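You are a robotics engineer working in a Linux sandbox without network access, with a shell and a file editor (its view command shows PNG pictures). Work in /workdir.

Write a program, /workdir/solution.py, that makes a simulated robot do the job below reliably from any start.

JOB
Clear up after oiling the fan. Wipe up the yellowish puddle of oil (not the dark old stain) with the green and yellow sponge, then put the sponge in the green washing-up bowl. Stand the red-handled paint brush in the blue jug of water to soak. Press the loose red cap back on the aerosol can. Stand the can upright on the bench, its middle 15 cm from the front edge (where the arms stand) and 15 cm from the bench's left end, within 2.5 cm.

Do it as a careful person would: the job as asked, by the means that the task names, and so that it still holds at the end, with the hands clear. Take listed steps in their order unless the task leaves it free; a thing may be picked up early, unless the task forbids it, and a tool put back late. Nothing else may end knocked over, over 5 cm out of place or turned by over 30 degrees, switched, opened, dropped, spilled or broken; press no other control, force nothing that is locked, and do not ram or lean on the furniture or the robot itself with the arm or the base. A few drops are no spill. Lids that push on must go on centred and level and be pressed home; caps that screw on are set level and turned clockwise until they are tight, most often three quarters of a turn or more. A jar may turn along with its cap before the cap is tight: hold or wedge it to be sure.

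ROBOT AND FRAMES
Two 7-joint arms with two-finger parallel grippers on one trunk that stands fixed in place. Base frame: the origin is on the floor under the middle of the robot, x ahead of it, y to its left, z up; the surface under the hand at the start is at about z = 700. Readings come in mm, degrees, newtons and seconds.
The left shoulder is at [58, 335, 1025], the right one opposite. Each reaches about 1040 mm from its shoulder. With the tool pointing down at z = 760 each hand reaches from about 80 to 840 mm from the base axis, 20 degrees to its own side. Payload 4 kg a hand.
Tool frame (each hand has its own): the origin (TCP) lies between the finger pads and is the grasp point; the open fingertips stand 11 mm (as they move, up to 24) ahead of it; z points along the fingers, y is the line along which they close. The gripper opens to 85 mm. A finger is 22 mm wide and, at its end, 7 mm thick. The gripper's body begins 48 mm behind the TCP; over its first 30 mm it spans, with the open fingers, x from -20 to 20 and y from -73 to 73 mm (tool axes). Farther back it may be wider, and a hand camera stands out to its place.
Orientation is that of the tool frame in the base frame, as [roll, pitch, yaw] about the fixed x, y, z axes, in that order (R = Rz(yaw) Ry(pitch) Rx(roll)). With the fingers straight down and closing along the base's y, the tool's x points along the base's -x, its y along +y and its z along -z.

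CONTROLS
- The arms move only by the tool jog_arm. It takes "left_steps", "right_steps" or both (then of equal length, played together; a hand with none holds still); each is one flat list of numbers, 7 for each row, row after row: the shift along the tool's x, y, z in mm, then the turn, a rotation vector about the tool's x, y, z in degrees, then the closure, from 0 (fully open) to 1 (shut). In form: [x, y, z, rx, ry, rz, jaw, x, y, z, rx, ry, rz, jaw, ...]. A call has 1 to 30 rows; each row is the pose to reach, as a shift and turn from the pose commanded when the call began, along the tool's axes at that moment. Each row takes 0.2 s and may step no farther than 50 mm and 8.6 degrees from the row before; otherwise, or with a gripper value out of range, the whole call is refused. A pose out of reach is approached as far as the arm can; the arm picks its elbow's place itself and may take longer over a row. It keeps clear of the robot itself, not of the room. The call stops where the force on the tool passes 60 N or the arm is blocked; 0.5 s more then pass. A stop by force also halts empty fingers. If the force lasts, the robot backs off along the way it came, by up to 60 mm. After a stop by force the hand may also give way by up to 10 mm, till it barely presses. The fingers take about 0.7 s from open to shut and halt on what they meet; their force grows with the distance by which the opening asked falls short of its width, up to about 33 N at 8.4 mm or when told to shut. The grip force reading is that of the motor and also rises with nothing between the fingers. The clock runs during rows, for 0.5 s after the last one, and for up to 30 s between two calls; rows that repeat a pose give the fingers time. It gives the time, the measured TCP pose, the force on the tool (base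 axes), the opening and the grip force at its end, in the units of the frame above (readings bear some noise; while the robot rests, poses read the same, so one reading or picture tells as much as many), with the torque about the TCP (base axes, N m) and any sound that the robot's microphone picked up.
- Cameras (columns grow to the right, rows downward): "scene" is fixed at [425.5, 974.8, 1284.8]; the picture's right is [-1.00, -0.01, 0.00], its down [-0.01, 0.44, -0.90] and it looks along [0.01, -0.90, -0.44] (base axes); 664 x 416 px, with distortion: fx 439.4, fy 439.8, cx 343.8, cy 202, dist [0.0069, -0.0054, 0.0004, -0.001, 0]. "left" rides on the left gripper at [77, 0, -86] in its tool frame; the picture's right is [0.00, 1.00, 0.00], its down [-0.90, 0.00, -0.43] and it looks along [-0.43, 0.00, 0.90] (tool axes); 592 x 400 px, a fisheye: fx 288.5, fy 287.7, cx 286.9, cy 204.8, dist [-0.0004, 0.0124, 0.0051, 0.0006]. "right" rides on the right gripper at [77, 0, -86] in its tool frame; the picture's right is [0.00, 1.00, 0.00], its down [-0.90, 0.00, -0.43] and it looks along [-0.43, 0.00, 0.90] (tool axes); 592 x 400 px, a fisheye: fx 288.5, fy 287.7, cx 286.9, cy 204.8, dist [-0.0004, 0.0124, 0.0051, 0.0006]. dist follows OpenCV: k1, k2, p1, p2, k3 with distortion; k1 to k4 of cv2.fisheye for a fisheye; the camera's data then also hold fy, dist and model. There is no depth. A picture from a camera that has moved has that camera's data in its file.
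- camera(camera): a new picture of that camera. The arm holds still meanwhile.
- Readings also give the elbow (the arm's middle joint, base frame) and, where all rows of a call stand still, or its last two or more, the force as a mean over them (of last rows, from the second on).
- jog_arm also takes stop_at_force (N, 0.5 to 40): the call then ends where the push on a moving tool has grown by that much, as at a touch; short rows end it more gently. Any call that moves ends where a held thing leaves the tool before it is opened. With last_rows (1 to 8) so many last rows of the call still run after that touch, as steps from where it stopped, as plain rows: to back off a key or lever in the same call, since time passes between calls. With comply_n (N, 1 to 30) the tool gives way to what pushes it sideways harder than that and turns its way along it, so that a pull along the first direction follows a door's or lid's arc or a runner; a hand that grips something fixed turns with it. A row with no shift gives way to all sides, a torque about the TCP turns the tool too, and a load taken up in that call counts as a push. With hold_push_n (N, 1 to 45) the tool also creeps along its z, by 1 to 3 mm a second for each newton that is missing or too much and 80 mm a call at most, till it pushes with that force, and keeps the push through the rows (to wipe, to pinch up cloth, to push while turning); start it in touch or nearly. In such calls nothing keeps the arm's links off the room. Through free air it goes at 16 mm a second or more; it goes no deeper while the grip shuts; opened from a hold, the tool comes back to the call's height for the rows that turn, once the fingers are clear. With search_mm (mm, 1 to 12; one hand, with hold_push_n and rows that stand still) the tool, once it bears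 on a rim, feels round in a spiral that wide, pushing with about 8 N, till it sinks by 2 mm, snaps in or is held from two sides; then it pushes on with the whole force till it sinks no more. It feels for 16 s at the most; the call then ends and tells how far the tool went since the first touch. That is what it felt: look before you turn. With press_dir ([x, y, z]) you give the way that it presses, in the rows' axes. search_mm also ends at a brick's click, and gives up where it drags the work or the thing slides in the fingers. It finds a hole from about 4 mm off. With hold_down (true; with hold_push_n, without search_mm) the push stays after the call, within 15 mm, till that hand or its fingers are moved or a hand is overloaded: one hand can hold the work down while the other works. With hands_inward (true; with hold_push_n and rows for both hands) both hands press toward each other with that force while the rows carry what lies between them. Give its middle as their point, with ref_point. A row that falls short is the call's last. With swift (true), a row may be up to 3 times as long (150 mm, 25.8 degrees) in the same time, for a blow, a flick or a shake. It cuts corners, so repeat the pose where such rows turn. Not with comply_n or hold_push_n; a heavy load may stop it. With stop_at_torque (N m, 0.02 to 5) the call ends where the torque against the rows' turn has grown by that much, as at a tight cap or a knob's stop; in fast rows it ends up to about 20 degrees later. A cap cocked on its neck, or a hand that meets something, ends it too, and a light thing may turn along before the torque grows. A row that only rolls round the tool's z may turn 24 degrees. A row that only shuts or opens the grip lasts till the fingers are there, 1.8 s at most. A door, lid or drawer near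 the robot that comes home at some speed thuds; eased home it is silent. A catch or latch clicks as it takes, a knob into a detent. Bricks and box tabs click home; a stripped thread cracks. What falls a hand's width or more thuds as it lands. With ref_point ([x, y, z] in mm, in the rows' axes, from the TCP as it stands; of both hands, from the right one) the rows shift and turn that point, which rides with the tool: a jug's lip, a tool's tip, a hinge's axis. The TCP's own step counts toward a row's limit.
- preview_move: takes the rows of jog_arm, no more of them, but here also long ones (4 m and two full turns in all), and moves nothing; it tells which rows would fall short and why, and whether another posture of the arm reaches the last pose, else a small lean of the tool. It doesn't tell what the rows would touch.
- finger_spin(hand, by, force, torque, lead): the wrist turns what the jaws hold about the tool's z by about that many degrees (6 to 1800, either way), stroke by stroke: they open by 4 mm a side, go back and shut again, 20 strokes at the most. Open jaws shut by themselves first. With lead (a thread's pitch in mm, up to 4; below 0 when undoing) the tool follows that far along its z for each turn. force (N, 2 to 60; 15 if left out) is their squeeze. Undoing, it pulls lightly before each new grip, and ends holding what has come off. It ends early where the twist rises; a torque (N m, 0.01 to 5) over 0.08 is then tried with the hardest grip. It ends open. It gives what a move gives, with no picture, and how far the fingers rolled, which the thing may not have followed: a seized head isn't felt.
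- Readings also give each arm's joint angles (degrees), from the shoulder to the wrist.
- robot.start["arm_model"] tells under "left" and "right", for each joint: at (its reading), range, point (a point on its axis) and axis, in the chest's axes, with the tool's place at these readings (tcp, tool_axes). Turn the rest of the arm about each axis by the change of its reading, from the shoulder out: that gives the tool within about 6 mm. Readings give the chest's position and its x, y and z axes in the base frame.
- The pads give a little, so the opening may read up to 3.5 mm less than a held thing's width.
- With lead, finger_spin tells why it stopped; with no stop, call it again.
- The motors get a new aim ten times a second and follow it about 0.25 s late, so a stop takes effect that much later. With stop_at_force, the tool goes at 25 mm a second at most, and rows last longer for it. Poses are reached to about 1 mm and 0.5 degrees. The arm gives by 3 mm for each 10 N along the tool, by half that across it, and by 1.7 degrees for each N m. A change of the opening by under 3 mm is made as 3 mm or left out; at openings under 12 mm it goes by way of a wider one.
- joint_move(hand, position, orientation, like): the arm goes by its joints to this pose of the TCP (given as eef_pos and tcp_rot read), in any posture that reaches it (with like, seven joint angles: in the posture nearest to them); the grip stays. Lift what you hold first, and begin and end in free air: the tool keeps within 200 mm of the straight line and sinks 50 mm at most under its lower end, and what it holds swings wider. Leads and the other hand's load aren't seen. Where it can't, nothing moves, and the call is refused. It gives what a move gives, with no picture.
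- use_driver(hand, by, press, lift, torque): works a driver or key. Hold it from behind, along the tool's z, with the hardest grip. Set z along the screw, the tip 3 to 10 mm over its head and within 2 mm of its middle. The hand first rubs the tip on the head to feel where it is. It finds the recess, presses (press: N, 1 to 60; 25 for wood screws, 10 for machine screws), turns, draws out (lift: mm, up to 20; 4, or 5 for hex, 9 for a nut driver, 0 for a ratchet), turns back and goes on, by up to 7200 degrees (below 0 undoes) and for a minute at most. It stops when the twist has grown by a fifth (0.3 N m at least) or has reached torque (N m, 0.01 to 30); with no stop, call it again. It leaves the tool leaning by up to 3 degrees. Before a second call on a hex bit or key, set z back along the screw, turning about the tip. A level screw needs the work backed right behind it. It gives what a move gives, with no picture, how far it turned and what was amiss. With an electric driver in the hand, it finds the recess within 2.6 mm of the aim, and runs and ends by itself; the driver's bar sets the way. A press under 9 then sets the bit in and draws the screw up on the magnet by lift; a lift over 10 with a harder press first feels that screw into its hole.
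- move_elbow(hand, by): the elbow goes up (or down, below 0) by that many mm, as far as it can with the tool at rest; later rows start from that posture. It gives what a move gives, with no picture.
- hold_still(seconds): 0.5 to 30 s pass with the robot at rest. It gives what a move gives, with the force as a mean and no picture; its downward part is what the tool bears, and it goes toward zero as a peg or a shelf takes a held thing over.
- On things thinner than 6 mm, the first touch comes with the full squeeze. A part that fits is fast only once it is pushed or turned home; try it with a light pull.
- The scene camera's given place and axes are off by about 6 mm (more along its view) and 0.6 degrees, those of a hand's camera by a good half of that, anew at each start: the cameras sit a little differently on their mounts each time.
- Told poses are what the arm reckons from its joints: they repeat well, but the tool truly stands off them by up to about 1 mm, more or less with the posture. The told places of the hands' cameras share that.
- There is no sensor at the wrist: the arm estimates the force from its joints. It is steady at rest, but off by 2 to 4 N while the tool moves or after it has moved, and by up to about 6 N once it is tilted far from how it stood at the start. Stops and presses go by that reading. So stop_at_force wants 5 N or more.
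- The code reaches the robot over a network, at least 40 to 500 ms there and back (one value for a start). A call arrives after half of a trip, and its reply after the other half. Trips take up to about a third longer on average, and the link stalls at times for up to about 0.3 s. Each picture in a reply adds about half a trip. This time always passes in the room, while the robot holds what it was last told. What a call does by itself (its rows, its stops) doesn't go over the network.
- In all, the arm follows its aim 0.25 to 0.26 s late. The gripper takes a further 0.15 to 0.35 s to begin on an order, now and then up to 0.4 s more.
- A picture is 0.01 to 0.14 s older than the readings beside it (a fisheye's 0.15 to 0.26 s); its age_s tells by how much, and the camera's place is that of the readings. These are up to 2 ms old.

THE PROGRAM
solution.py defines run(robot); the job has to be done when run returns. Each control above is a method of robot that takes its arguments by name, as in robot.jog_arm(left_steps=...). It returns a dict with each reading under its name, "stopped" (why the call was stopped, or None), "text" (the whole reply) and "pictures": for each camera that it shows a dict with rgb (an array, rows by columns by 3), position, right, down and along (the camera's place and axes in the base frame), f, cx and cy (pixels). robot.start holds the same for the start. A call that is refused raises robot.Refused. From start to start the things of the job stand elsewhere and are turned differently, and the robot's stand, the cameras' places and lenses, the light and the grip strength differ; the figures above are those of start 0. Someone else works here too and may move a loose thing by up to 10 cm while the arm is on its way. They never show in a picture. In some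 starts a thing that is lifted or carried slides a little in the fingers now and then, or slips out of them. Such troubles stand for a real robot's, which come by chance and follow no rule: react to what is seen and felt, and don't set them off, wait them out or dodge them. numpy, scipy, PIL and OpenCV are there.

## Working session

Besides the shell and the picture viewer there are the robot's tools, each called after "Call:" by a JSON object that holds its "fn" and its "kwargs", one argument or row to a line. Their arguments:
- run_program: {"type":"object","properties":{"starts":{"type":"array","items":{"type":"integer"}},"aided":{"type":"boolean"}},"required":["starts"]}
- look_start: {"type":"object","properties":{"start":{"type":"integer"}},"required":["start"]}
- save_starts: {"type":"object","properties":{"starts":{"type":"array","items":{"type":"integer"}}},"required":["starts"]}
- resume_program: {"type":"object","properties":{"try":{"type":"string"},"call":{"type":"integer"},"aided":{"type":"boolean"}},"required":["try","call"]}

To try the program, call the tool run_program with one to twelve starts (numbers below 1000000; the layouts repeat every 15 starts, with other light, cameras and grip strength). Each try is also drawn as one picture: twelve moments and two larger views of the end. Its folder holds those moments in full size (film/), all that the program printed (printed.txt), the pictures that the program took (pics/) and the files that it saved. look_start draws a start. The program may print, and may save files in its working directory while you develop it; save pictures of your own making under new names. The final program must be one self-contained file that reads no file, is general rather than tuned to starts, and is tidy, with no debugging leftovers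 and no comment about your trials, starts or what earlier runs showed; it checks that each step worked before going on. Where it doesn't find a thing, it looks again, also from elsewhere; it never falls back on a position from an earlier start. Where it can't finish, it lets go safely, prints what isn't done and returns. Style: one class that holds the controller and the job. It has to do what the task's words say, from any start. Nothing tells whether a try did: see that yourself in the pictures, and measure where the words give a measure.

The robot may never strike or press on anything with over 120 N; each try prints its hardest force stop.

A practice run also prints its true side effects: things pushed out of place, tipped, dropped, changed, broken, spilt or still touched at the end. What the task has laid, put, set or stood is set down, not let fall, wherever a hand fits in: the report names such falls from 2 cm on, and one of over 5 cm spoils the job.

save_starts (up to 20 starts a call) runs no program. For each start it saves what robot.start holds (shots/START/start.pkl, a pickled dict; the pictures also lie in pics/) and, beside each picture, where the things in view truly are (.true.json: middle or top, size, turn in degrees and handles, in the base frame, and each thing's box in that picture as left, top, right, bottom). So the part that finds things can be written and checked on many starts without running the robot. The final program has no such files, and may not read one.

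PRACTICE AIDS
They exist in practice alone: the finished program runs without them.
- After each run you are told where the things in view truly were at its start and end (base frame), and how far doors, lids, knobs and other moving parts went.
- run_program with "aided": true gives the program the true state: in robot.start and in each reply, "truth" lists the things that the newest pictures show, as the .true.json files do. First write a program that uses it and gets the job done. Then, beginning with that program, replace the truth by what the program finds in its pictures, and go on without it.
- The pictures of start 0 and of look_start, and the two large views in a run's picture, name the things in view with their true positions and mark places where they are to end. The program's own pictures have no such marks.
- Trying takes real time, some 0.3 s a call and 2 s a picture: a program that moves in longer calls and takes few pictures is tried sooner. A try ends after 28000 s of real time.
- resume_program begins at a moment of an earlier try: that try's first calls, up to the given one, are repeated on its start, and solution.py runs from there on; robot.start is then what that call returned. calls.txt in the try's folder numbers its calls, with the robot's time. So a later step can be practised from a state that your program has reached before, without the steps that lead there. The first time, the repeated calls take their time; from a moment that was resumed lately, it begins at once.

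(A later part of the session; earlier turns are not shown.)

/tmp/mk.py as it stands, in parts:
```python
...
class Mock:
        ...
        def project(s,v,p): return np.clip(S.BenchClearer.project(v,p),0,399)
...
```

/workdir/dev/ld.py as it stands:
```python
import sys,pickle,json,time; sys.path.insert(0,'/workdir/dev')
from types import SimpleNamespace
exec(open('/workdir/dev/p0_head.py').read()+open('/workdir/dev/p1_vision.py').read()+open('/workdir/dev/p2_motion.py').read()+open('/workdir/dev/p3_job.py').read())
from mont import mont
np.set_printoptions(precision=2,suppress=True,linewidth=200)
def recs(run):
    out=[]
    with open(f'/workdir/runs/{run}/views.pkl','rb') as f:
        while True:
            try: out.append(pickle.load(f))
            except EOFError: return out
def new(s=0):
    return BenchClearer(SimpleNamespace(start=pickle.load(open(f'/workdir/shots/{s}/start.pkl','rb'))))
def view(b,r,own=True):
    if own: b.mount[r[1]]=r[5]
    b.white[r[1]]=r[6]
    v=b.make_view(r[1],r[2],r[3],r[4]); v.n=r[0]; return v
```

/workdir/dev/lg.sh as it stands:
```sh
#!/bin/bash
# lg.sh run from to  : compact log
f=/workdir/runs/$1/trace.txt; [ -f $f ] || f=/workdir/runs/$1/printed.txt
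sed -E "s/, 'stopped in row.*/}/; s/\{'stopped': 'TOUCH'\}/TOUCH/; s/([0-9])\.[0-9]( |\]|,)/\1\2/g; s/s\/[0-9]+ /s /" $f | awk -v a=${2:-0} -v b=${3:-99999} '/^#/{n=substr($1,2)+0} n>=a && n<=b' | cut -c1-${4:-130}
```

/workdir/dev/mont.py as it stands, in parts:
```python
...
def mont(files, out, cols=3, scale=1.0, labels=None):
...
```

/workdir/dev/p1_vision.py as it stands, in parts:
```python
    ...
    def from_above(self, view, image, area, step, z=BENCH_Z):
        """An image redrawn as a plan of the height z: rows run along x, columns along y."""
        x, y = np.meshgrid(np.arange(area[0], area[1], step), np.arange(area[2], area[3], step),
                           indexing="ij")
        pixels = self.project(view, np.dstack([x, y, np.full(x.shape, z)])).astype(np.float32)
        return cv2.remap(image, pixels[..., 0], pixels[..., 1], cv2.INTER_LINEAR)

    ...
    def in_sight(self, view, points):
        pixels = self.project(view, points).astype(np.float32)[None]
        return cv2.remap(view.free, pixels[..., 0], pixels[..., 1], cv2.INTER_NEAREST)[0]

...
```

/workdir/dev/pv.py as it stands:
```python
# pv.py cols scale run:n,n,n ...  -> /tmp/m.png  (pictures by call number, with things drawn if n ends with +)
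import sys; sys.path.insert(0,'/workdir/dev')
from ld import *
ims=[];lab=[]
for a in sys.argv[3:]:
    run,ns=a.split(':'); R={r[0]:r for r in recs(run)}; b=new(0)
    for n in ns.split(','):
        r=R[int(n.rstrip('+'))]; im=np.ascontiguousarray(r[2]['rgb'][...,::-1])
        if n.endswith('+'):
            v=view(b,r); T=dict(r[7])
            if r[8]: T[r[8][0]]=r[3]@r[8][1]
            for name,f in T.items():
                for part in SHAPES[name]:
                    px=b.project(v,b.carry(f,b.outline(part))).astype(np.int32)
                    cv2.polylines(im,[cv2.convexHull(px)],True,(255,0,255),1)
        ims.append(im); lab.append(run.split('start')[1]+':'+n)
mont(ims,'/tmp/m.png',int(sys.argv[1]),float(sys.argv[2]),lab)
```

View /tmp/m.png

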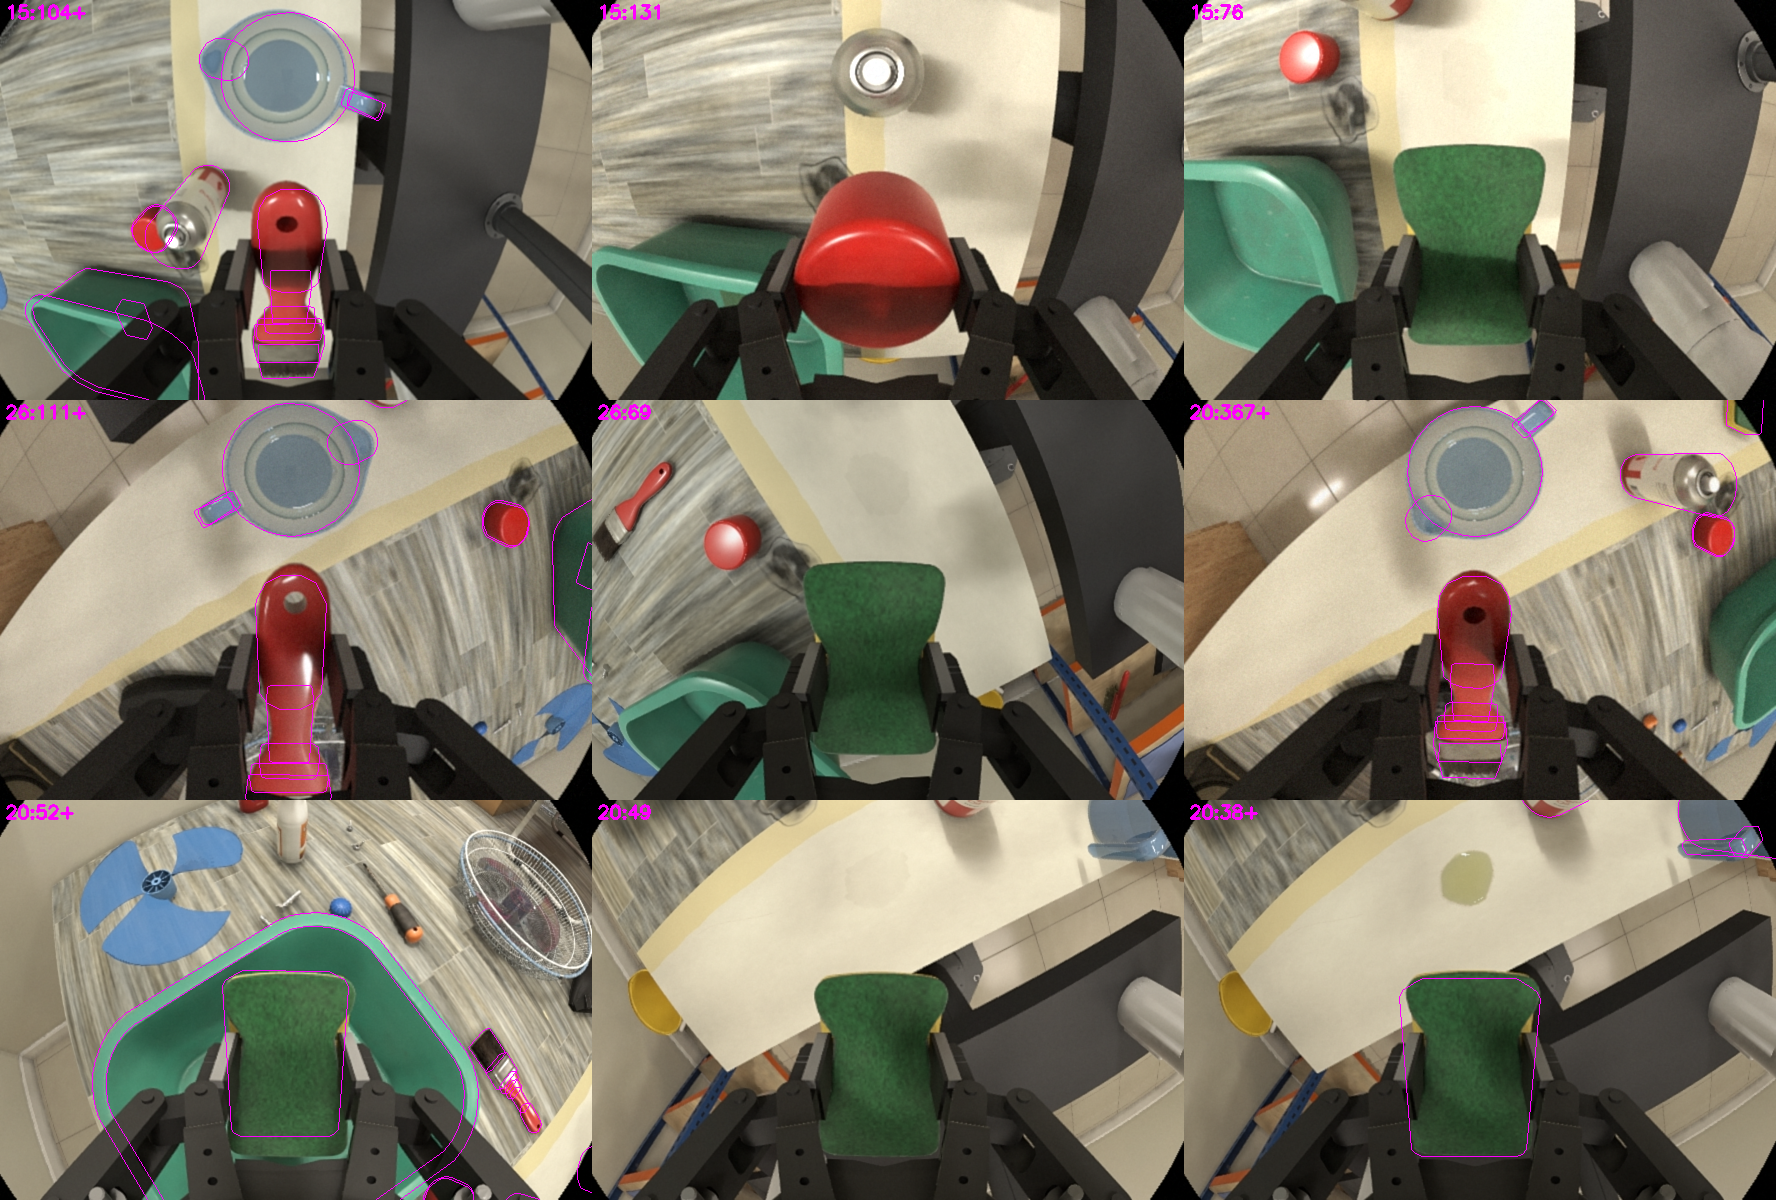

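```bash
cd /workdir && cat > dev/oil.py <<'EOF'
import sys; sys.path.insert(0,'/workdir/dev')
from ld import *
def enh(run,n,c):
    R={r[0]:r for r in recs(run)}; b=new(0); v=view(b,R[n])
    area=(c[0]-90,c[0]+90,c[1]-90,c[1]+90)
    p=cv2.GaussianBlur(b.from_above(v,v.rgb,area,0.75),(0,0),1.5); p=p/np.median(p[60:-60,60:-60].reshape(-1,3),0)
    return np.clip(128+(p-1)*900,0,255).astype(np.uint8)[...,::-1].copy()
if __name__=='__main__':
    L=[('003_start0',46,(348,68)),('003_start0',54,(348,68)),('003_start0',62,(348,68)),('006_start15',61,(348,68)),('006_start15',76,(348,68)),('006_start26',58,(348,18)),('006_start26',69,(348,18)),('006_start20',38,(398,-31)),('006_start20',49,(398,-31))]
    mont([enh(*a) for a in L],'/tmp/m.png',5,1,[f'{a[0][9:]}:{a[1]}' for a in L])
EOF
python3 dev/oil.py; dev/lg.sh 006_start26 58 69; dev/lg.sh 006_start15 65 76 | grep -v =; grep -E "hold_push|stop_at_force': 6" runs/003_start0/printed.txt | head -6 | cut -c1-130
```

```text
#58 look left 
  = oil_left(v58) [3678 pts [350, 19]] 
#60 117s l [352 24 888 -120 -9 -16] F[-1 1 0] o45 g4  
#61 look left 
#62 119s l [351 23 759 -120 -9 -17] F[-0 0 -0] o45 g4  
#63 122s l [353 23 734 -120 -9 -17] F[-1 1 7] o45 g6 [15] 
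#64 124s l [353 23 734 -120 -9 -17] F[-1 0 7] o45 g6  
#65 130s l [355 21 735 -120 -8 -17] F[2 -3 4] o45 g6  
#66 132s l [351 25 761 -120 -9 -17] F[-0 1 -1] o45 g4  
#68 134s l [388 85 964 -120 -0 -0] F[-0 -0 0] o45 g4  
#69 look left 
  = oil_left(v69) [] 
> stow_sponge()
#65 look left SLID [4, -0, -0][0, -0, -0]
#67 119s l [345 80 885 -104 -3 -13] F[1 0 0] o45 g4  
#68 look left 
#69 120s l [345 80 760 -104 -3 -13] F[0 0 0] o45 g3  
#70 124s l [346 79 733 -104 -3 -13] F[-0 2 9] o45 g7 [15] 
#71 126s l [346 79 733 -104 -3 -13] F[-0 2 9] o45 g7  
#72 132s l [342 82 732 -105 -4 -13] F[-3 4 7] o45 g6  
#73 134s l [349 78 762 -104 -3 -14] F[-0 1 -0] o44 g4  
#75 136s l [345 148 964 -90 0 -0] F[1 0 -0] o44 g4  
#76 look left 
> stow_sponge()
#41 67s/168 r [352.7, 68.5, 731.9, -104.9, -2.4, -9.4] F[-0.7, 0.2, 4.4] o52.1 g5.6 {'stop_at_force': 6} 
#42 70s/178 r [352.8, 68.5, 728.2, -104.9, -2.3, -9.3] F[-0.7, -0.2, 7.6] o52.4 g6.7 {'hold_push_n': 8} 
#49 83s/229 r [353.1, 68.2, 733.1, -104.9, -2.5, -9.3] F[-0.6, -0.3, 2.4] o52.1 g5.2 {'stop_at_force': 6} {'stopped': "stopped in 
#50 90s/251 r [348.0, 68.4, 722.1, -104.7, -2.7, -9.0] F[-8.2, 3.3, 7.7] o52.1 g5.8 {'hold_push_n': 8} 
#57 102s/319 r [353.1, 67.2, 729.2, -104.8, -2.1, -9.7] F[-0.2, 1.0, 1.7] o52.1 g4.9 {'stop_at_force': 6} 
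#58 109s/355 r [349.6, 68.1, 722.1, -104.6, -2.4, -9.4] F[-5.5, 4.1, 6.9] o52.4 g5.8 {'hold_push_n': 8} 
```

View /tmp/m.png

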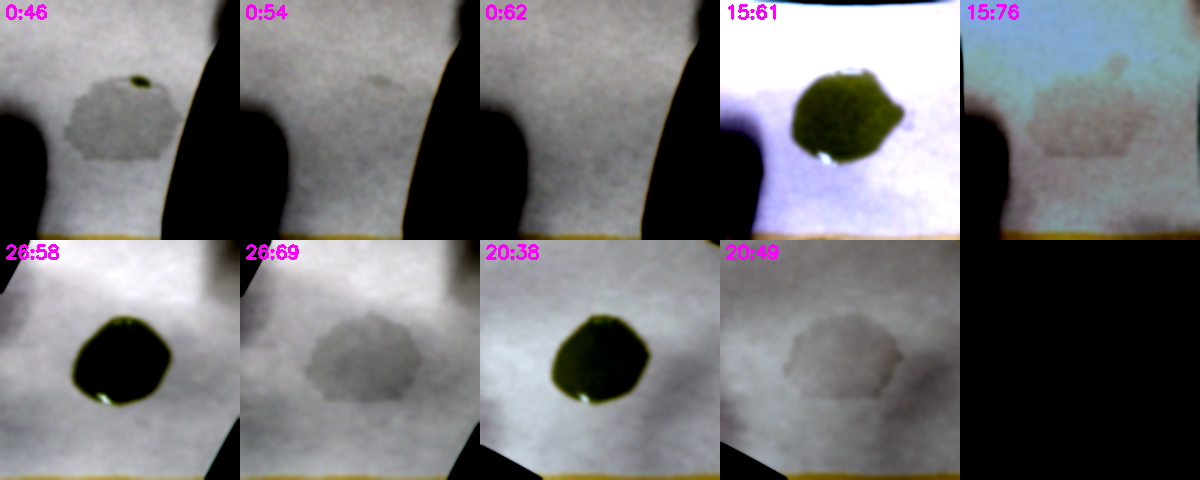

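```bash
cd /workdir && cat > /tmp/o2.py <<'EOF'
import sys; sys.path.insert(0,'/workdir/dev')
from oil import *
ims=[];lab=[]
for run,c,n0 in (('006_start15',(348,68),76),('006_start26',(348,18),69),('006_start20',(398,-31),49)):
    b=new(0); k=0
    for r in recs(run):
        if r[0]>n0 and k<5:
            v=view(b,r); P=np.array([[c[0]+dx,c[1]+dy,700.] for dx in(-40,40) for dy in (-40,40)])
            if b.in_sight(v,P).all() and np.hypot(*(v.position[:2]-c))<200 and not (r[8] and b.project(v,P)[:,1].max()>170 and abs(b.project(v,P)[:,0].mean()-290)<120):
                ims.append(enh(run,r[0],c)); lab.append(f'{run[9:]}:{r[0]}'); k+=1
mont(ims,'/tmp/m.png',7,0.9,lab)
EOF
python3 /tmp/o2.py; grep -E "^#(49|5[0-9]|6[0-4]) " runs/006_start20/printed.txt | cut -c1-30
```

```text
#49 look left 
#51 98s/349 l [869.2 47.8 992.
#52 look left 
#54 100s/364 l [874.5 44.1 104
#55 look left 
#57 105s/396 l [332.7 76.8 107
#58 look left 
#60 108s/421 l [635.2 85.3 105
#61 look left 
#63 112s/443 l [867.8 49.6 994
#64 look left 
```

View /tmp/m.png

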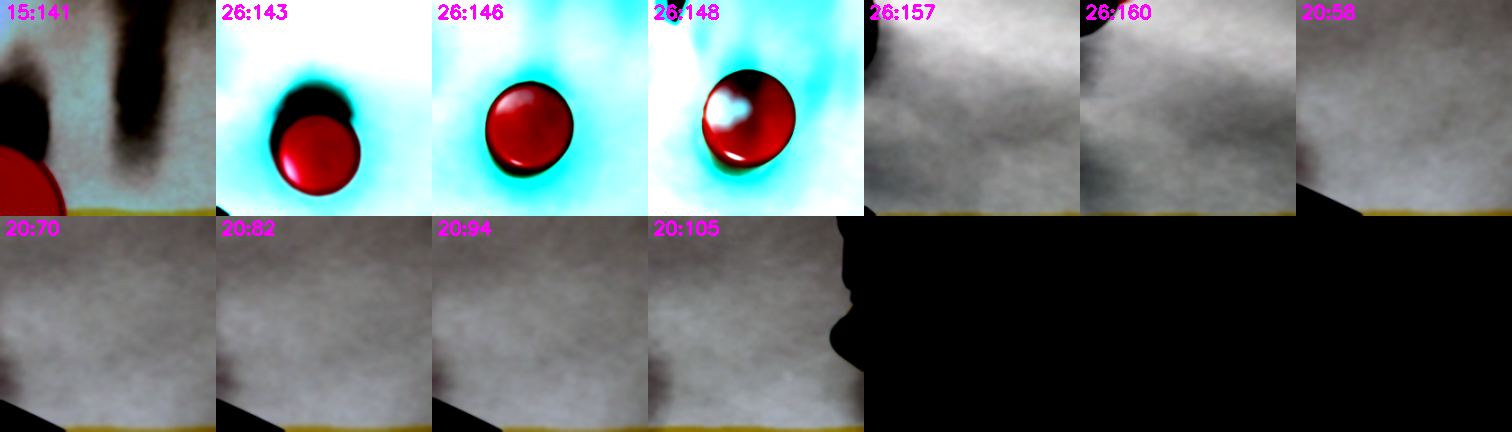

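```bash
cd /workdir && dev/lg.sh 006_start26 89 97; dev/lg.sh 006_start26 131 160 220 | grep -v "None q"; python3 dev/pv.py 4 0.8 006_start26:89+,97+,140+,143+,157,160 006_start15:114+,156,158 006_start26:182,184 006_start23:32+
```

```text
#89 look right 
  = relocate(brush,v89) (683,-173,700 -2d) q0.74
#90 172s r [590 -169 778 178 15 -0] F[0 -0 1] o60 g0  
#91 175s r [605 -170 728 178 14 -0] F[-0 -0 0] o60 g0 [10] 
#92 177s r [605 -170 728 178 14 -0] F[-0 -0 0] o0 g26  
#93 179s r [605 -170 728 178 14 -0] F[-0 -0 0] o59 g0  
#94 181s r [583 -170 810 178 14 -0] F[-0 0 -0] o59 g0  
#96 182s r [582 -169 910 178 14 -0] F[0 1 0] o59 g0  
#97 look right 
  = spot(brush,[v97]) (663,-95,700 7d) q0.80
  = relocate(brush,v97) (663,-95,700 7d) q0.80
  = spot(sponge,[v97]) None q0.45
  = relocate(sponge,v97) None q0.45
  = refresh(v97) True q0.45
#131 look left 
  = relocate(cap,v131) (538,-19,700 3d) q0.89
#132 236s l [538 -19 782 -27 -0 0] F[0 0 1] o85 g0  
#133 239s l [537 -19 731 -26 0 0] F[0 0 0] o85 g0 [10] 
#134 241s l [538 -18 732 -26 0 0] F[-0 -0 0] o62 g8  
> lift(left,[538, -19, 731, -26, -0, -0],[538, -19, 816, -26, -0, -0])
#135 242s l [538 -19 741 -27 -0 0] F[0 0 -0] o62 g8  
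#136 244s l [538 -19 826 -27 0 -0] F[-0 0 -1] o62 g8  
  = pick(left,cap,FINE) True 
#138 246s l [537 -18 940 -27 0 -0] F[-0 -0 -1] o62 g8  
#139 248s l [276 -68 941 -29 0 -0] F[-0 -0 0] o59 g0  {'stopped': 'stopped in row 9 (left hand): the held thing left the tool; the commanded pose is now the measured one', 'heard': 'thud'}
Setback: the cap slipped out of the left hand
> withdraw()
#140 249s l [275 -68 949 -29 0 -0] F[-0 0 0] o59 g0  
> cap_can()
> place_cap(left)
> pick(left,cap,FINE)
> search(cap,fn)
#142 251s l [208 -30 1075 -29 0 -0] F[0 -0 0] o85 g0  
#143 look left 
  = spot(cap,[v143]) (375,5,700 7d) q0.91
  = search(cap,fn) (375,5,700 7d) q0.91
#145 254s l [376 5 908 -23 -0 -0] F[0 0 0] o85 g0  
#146 look left 
  = relocate(can,v146) (284,-122,700 0d) q0.49
#147 256s l [375 5 817 -23 0 0] F[-1 0 0] o85 g0  
#148 look left 
  = relocate(cap,v148) (373,4,700 7d) q0.95
#149 257s l [373 2 782 -23 0 0] F[-0 0 0] o85 g0  
#150 260s l [372 3 732 -23 -0 -0] F[0 0 -0] o85 g0 [10] 
#151 263s l [372 3 732 -23 -0 -0] F[0 0 0] o62 g8  
> lift(left,[373, 3, 731, -23, -0, -0],[373, 3, 816, -23, -0, -0])
#152 264s l [374 3 741 -23 -0 -0] F[-0 1 -0] o62 g8  
#153 265s l [373 3 826 -23 -0 -0] F[-0 1 -0] o62 g7  
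  = pick(left,cap,FINE) True 
#155 267s l [372 3 940 -23 0 0] F[-0 0 -0] o62 g7  
#156 269s l [217 -80 940 -29 -0 -0] F[-0 0 2] o62 g8  
#157 look left 
  = nozzle_from_above(v157,(284,-118,700 0d)) (283,-116,700 0d) q0.67
  = relocate(can,v157) (284,-116,700 0d) q0.37
#159 271s l [282 -116 920 -29 0 0] F[-0 0 -0] o62 g7  
#160 look left Traceback (most recent call last):
  File "/workdir/dev/pv.py", line 8, in <module>
    r=R[int(n.rstrip('+'))]; im=np.ascontiguousarray(r[2]['rgb'][...,::-1])
      ~^^^^^^^^^^^^^^^^^^^^
KeyError: 140
```

View /tmp/m.png

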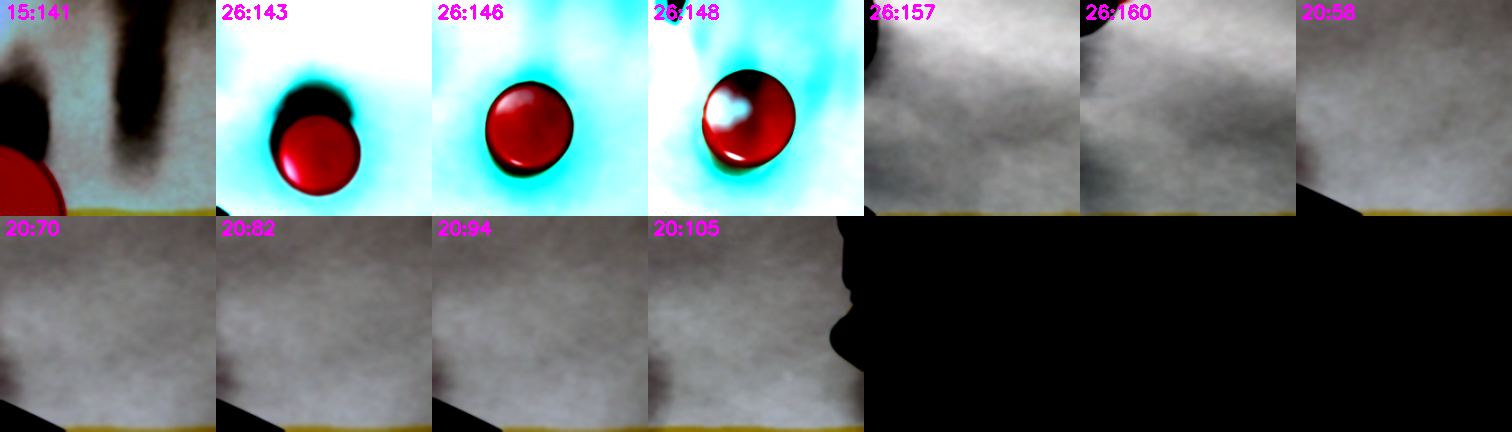

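```bash
cd /workdir && wc -l dev/p*.py dev/tail.py && cat dev/p0_head.py
```

```text
  157 dev/p0_head.py
  357 dev/p1_vision.py
  220 dev/p2_motion.py
  481 dev/p3_job.py
   17 dev/pv.py
   78 dev/tail.py
 1310 total
"""Clear the bench after oiling the fan.

Lengths are in mm and angles in degrees, in the robot's base frame.
A hand's pose is [x, y, z, heading, lean_x, lean_y]: the heading is the side on
which its camera sits, the lean is the way in which its fingers tilt from
straight down. A thing's frame is a 4 x 4 matrix at the middle of its foot.
"""
import itertools
from types import SimpleNamespace

import cv2
import numpy as np
from scipy.optimize import least_squares, minimize
from scipy.spatial.transform import Rotation

HANDS = ("left", "right")
SIDE = {"left": 1, "right": -1}
BENCH_Z = 700.0
WORK_AREA = (150.0, 1060.0, -700.0, 560.0)  # x from, x to, y from, y to
FULL_OPENING = 85.0
CAN_HEIGHT = 162.0
CAP_HEIGHT = 46.0
CAPPED_HEIGHT = 176.0
JUG_HEIGHT = 145.0
BOWL_FLOOR = 7.0
EDGE_DISTANCE = 150.0
OVERHEAD_Z = 910.0  # the fingers clear every thing from here up
CAN_LIFT = 12.0

# Places from which the hand cameras look over the bench: x, y, z, heading.
TOURS = {"left": [(330, 280, 1170, -130), (520, -40, 1020, -70), (680, 60, 1180, 0)],
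         "right": [(400, -330, 1170, 120), (520, -200, 1000, 60), (700, -170, 1150, 0)]}

# Each thing is a few upright rounded boxes: colour, middle along the thing,
# half length, half width, corner radius, bottom, top, inset at the bottom.
SHAPES = {
    "sponge": [("sponge", 0, 45, 30, 7, 0, 32, 0)],
    "bowl": [("teal", 0, 168, 148, 78, 0, 140, 28), ("teal", 0, 180, 160, 90, 135, 150, 0)],
    "brush": [("red", -80, 30, 14, 13, 3, 13, 0), ("red", -35, 22, 10.5, 2, 3, 13, 0),
              ("red", -8, 10, 16, 5, 3, 13, 0), ("red", 8, 8, 22, 3, 3, 13, 0),
              (None, 35, 20, 25, 2, 0, 17, 0), ("dark", 82, 28, 25, 2, 1, 16, 0)],
    "jug": [("blue", 0, 58, 58, 58, 0, JUG_HEIGHT, 11), ("blue", 75, 19, 9, 3, 122, 138, 0),
            ("blue", 87, 7, 9, 5, 40, 130, 0), ("blue", -58, 22, 18, 18, 110, JUG_HEIGHT, 14)],
    "cap": [("red", 0, 33, 33, 33, 0, CAP_HEIGHT - 4, 0), ("red", 0, 30, 30, 30, 0, CAP_HEIGHT, 0)],
    "can": [(None, 0, 33, 33, 33, 0, CAN_HEIGHT, 0)],
    "capped can": [(None, 0, 33, 33, 33, 0, CAPPED_HEIGHT, 0),
                   ("red", 0, 33, 33, 33, CAPPED_HEIGHT - CAP_HEIGHT, CAPPED_HEIGHT - 4, 0),
                   ("red", 0, 30, 30, 30, CAPPED_HEIGHT - CAP_HEIGHT, CAPPED_HEIGHT, 0)],
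}

# The opening before the grip, the width held, the opening asked, the fingertips' height.
GRIPS = {"sponge": (82, 48, 44, 12), "brush": (60, 26, 0, 2),
         "cap": (85, 66, 60, 14), "capped can": (85, 66, 58, 140)}

# Ways to take a thing: turns that are equally good, then places along it, skews, pitches
# and rolls, the best first. Fine grips suit its use, rough ones only serve to move it.
ANY_TURN = range(0, 360, 15)
FINE = {"sponge": ((0, 180), (0, -10), (0,), (20, 14, 27), (0,)),
        "brush": ((180,), (-75,), (0,), (-15, -8, 0, 8, 15), (0,)),
        "cap": (ANY_TURN, (0,), (0,), (0,), (0,)),
        "capped can": (ANY_TURN, (0,), (0,), (0,), (0,))}
ROUGH = {"sponge": ((0, 180), (0, -22, 22), (0, -14, 14), (10, -10, -25, 25, 35, 45), (0, -8, 8, -16, 16)),
         "brush": ((0, 180), (-40, -75), (0,), (0, -15, 15, -30, 30, 42), (0, -8, 8)),
         "cap": (ANY_TURN, (0,), (0,), (0, 12, 24, 36), (0,)),
         "capped can": (ANY_TURN, (0,), (0,), (0, 12, 24), (0,))}


class BenchClearer:
    """The robot's controller, its perception and the job."""

    def __init__(self, robot):
        self.robot = robot
        self.state = robot.start
        self.opening = {hand: FULL_OPENING for hand in HANDS}
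        self.mount = {hand: np.zeros(6) for hand in HANDS}
        self.white = {hand: self.bench_colour(robot.start["pictures"][hand]) for hand in HANDS}
        self.things = {}
        self.load = {hand: None for hand in HANDS}
        self.active = "right"
        self.corner = self.oil = self.elbow_room = None

    # ------------------------------------------------------------- geometry

    @staticmethod
    def frame(x, y, yaw=0.0, z=BENCH_Z):
        frame = np.eye(4)
        cos, sin = np.cos(np.radians(yaw)), np.sin(np.radians(yaw))
        frame[:2, :2] = [[cos, -sin], [sin, cos]]
        frame[:3, 3] = x, y, z
        return frame

    @staticmethod
    def turn(axis, angle):
        frame = np.eye(4)
        frame[:3, :3] = Rotation.from_euler(axis, angle, degrees=True).as_matrix()
        return frame

    @staticmethod
    def shift(x=0.0, y=0.0, z=0.0):
        frame = np.eye(4)
        frame[:3, 3] = x, y, z
        return frame

    @staticmethod
    def yaw_of(frame):
        return np.degrees(np.arctan2(frame[1, 0], frame[0, 0]))

    @staticmethod
    def way(angle):
        return np.array([np.cos(np.radians(angle)), np.sin(np.radians(angle))])

    @staticmethod
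    def carry(frame, points):
        return points @ frame[:3, :3].T + frame[:3, 3]

    def tool_frame(self, pose):
        frame = self.frame(pose[0], pose[1], pose[3], pose[2])
        swing = Rotation.from_rotvec([pose[5], -pose[4], 0], degrees=True).as_matrix()
        frame[:3, :3] = swing @ frame[:3, :3] @ np.diag([1.0, -1.0, -1.0])
        return frame

    def pose_of(self, frame, near):
        """The pose of a tool frame, with its heading within half a turn of near."""
        along = frame[:3, 2]
        across = np.hypot(along[0], along[1]) + 1e-12
        lean = along[:2] / across * np.degrees(np.arctan2(across, -along[2]))
        upright = Rotation.from_rotvec([-lean[1], lean[0], 0], degrees=True).as_matrix()
        heading = self.yaw_of(upright @ frame[:3, :3])
        return np.array([*frame[:3, 3], (heading - near + 180) % 360 - 180 + near, *lean])

    @staticmethod
    def outline(part, levels=2):
        """Points round a part of a thing, in the thing's frame."""
        _, middle, length, width, radius, bottom, top, inset = part
        angles = np.radians(np.arange(5, 360, 10) if radius > 15 else np.arange(15, 360, 30))
        ring = np.stack([np.cos(angles), np.sin(angles)], 1)
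        corners = np.sign(ring) * [length - radius, width - radius] + [middle, 0]
        return np.vstack([
            np.column_stack([corners + ring * (radius - inset * (1 - share)),
                             np.full(len(ring), bottom + share * (top - bottom))])
            for share in np.linspace(0, 1, levels)])

    @staticmethod
    def tip_ahead(opening):
        """How far the fingertips stand ahead of the TCP."""
        return 57 * np.sqrt(1 - (opening / 114 - 0.087) ** 2) - 31.9

    def gripper_blocks(self, opening):
        """The corners of the convex pieces of the fingers and the palm, in the tool frame."""
        tip, half = self.tip_ahead(opening), opening / 2
        cuts = [(tip, 11, half, half + 8), (tip - 38, 11, half, half + 12),
                (tip - 50, 19, half - 3, half + 31), (-80, 20, 0, 70)]
        blocks = [[[x * cut[1], side * y, cut[0]] for cut in pair for x in (1, -1) for y in cut[2:]]
                  for side in (1, -1) for pair in zip(cuts, cuts[1:])]
        blocks.append([[x, y, z] for x in (-38, 38) for y in (-30, 30) for z in (-66, -90)])
        return np.array(blocks, float)
```

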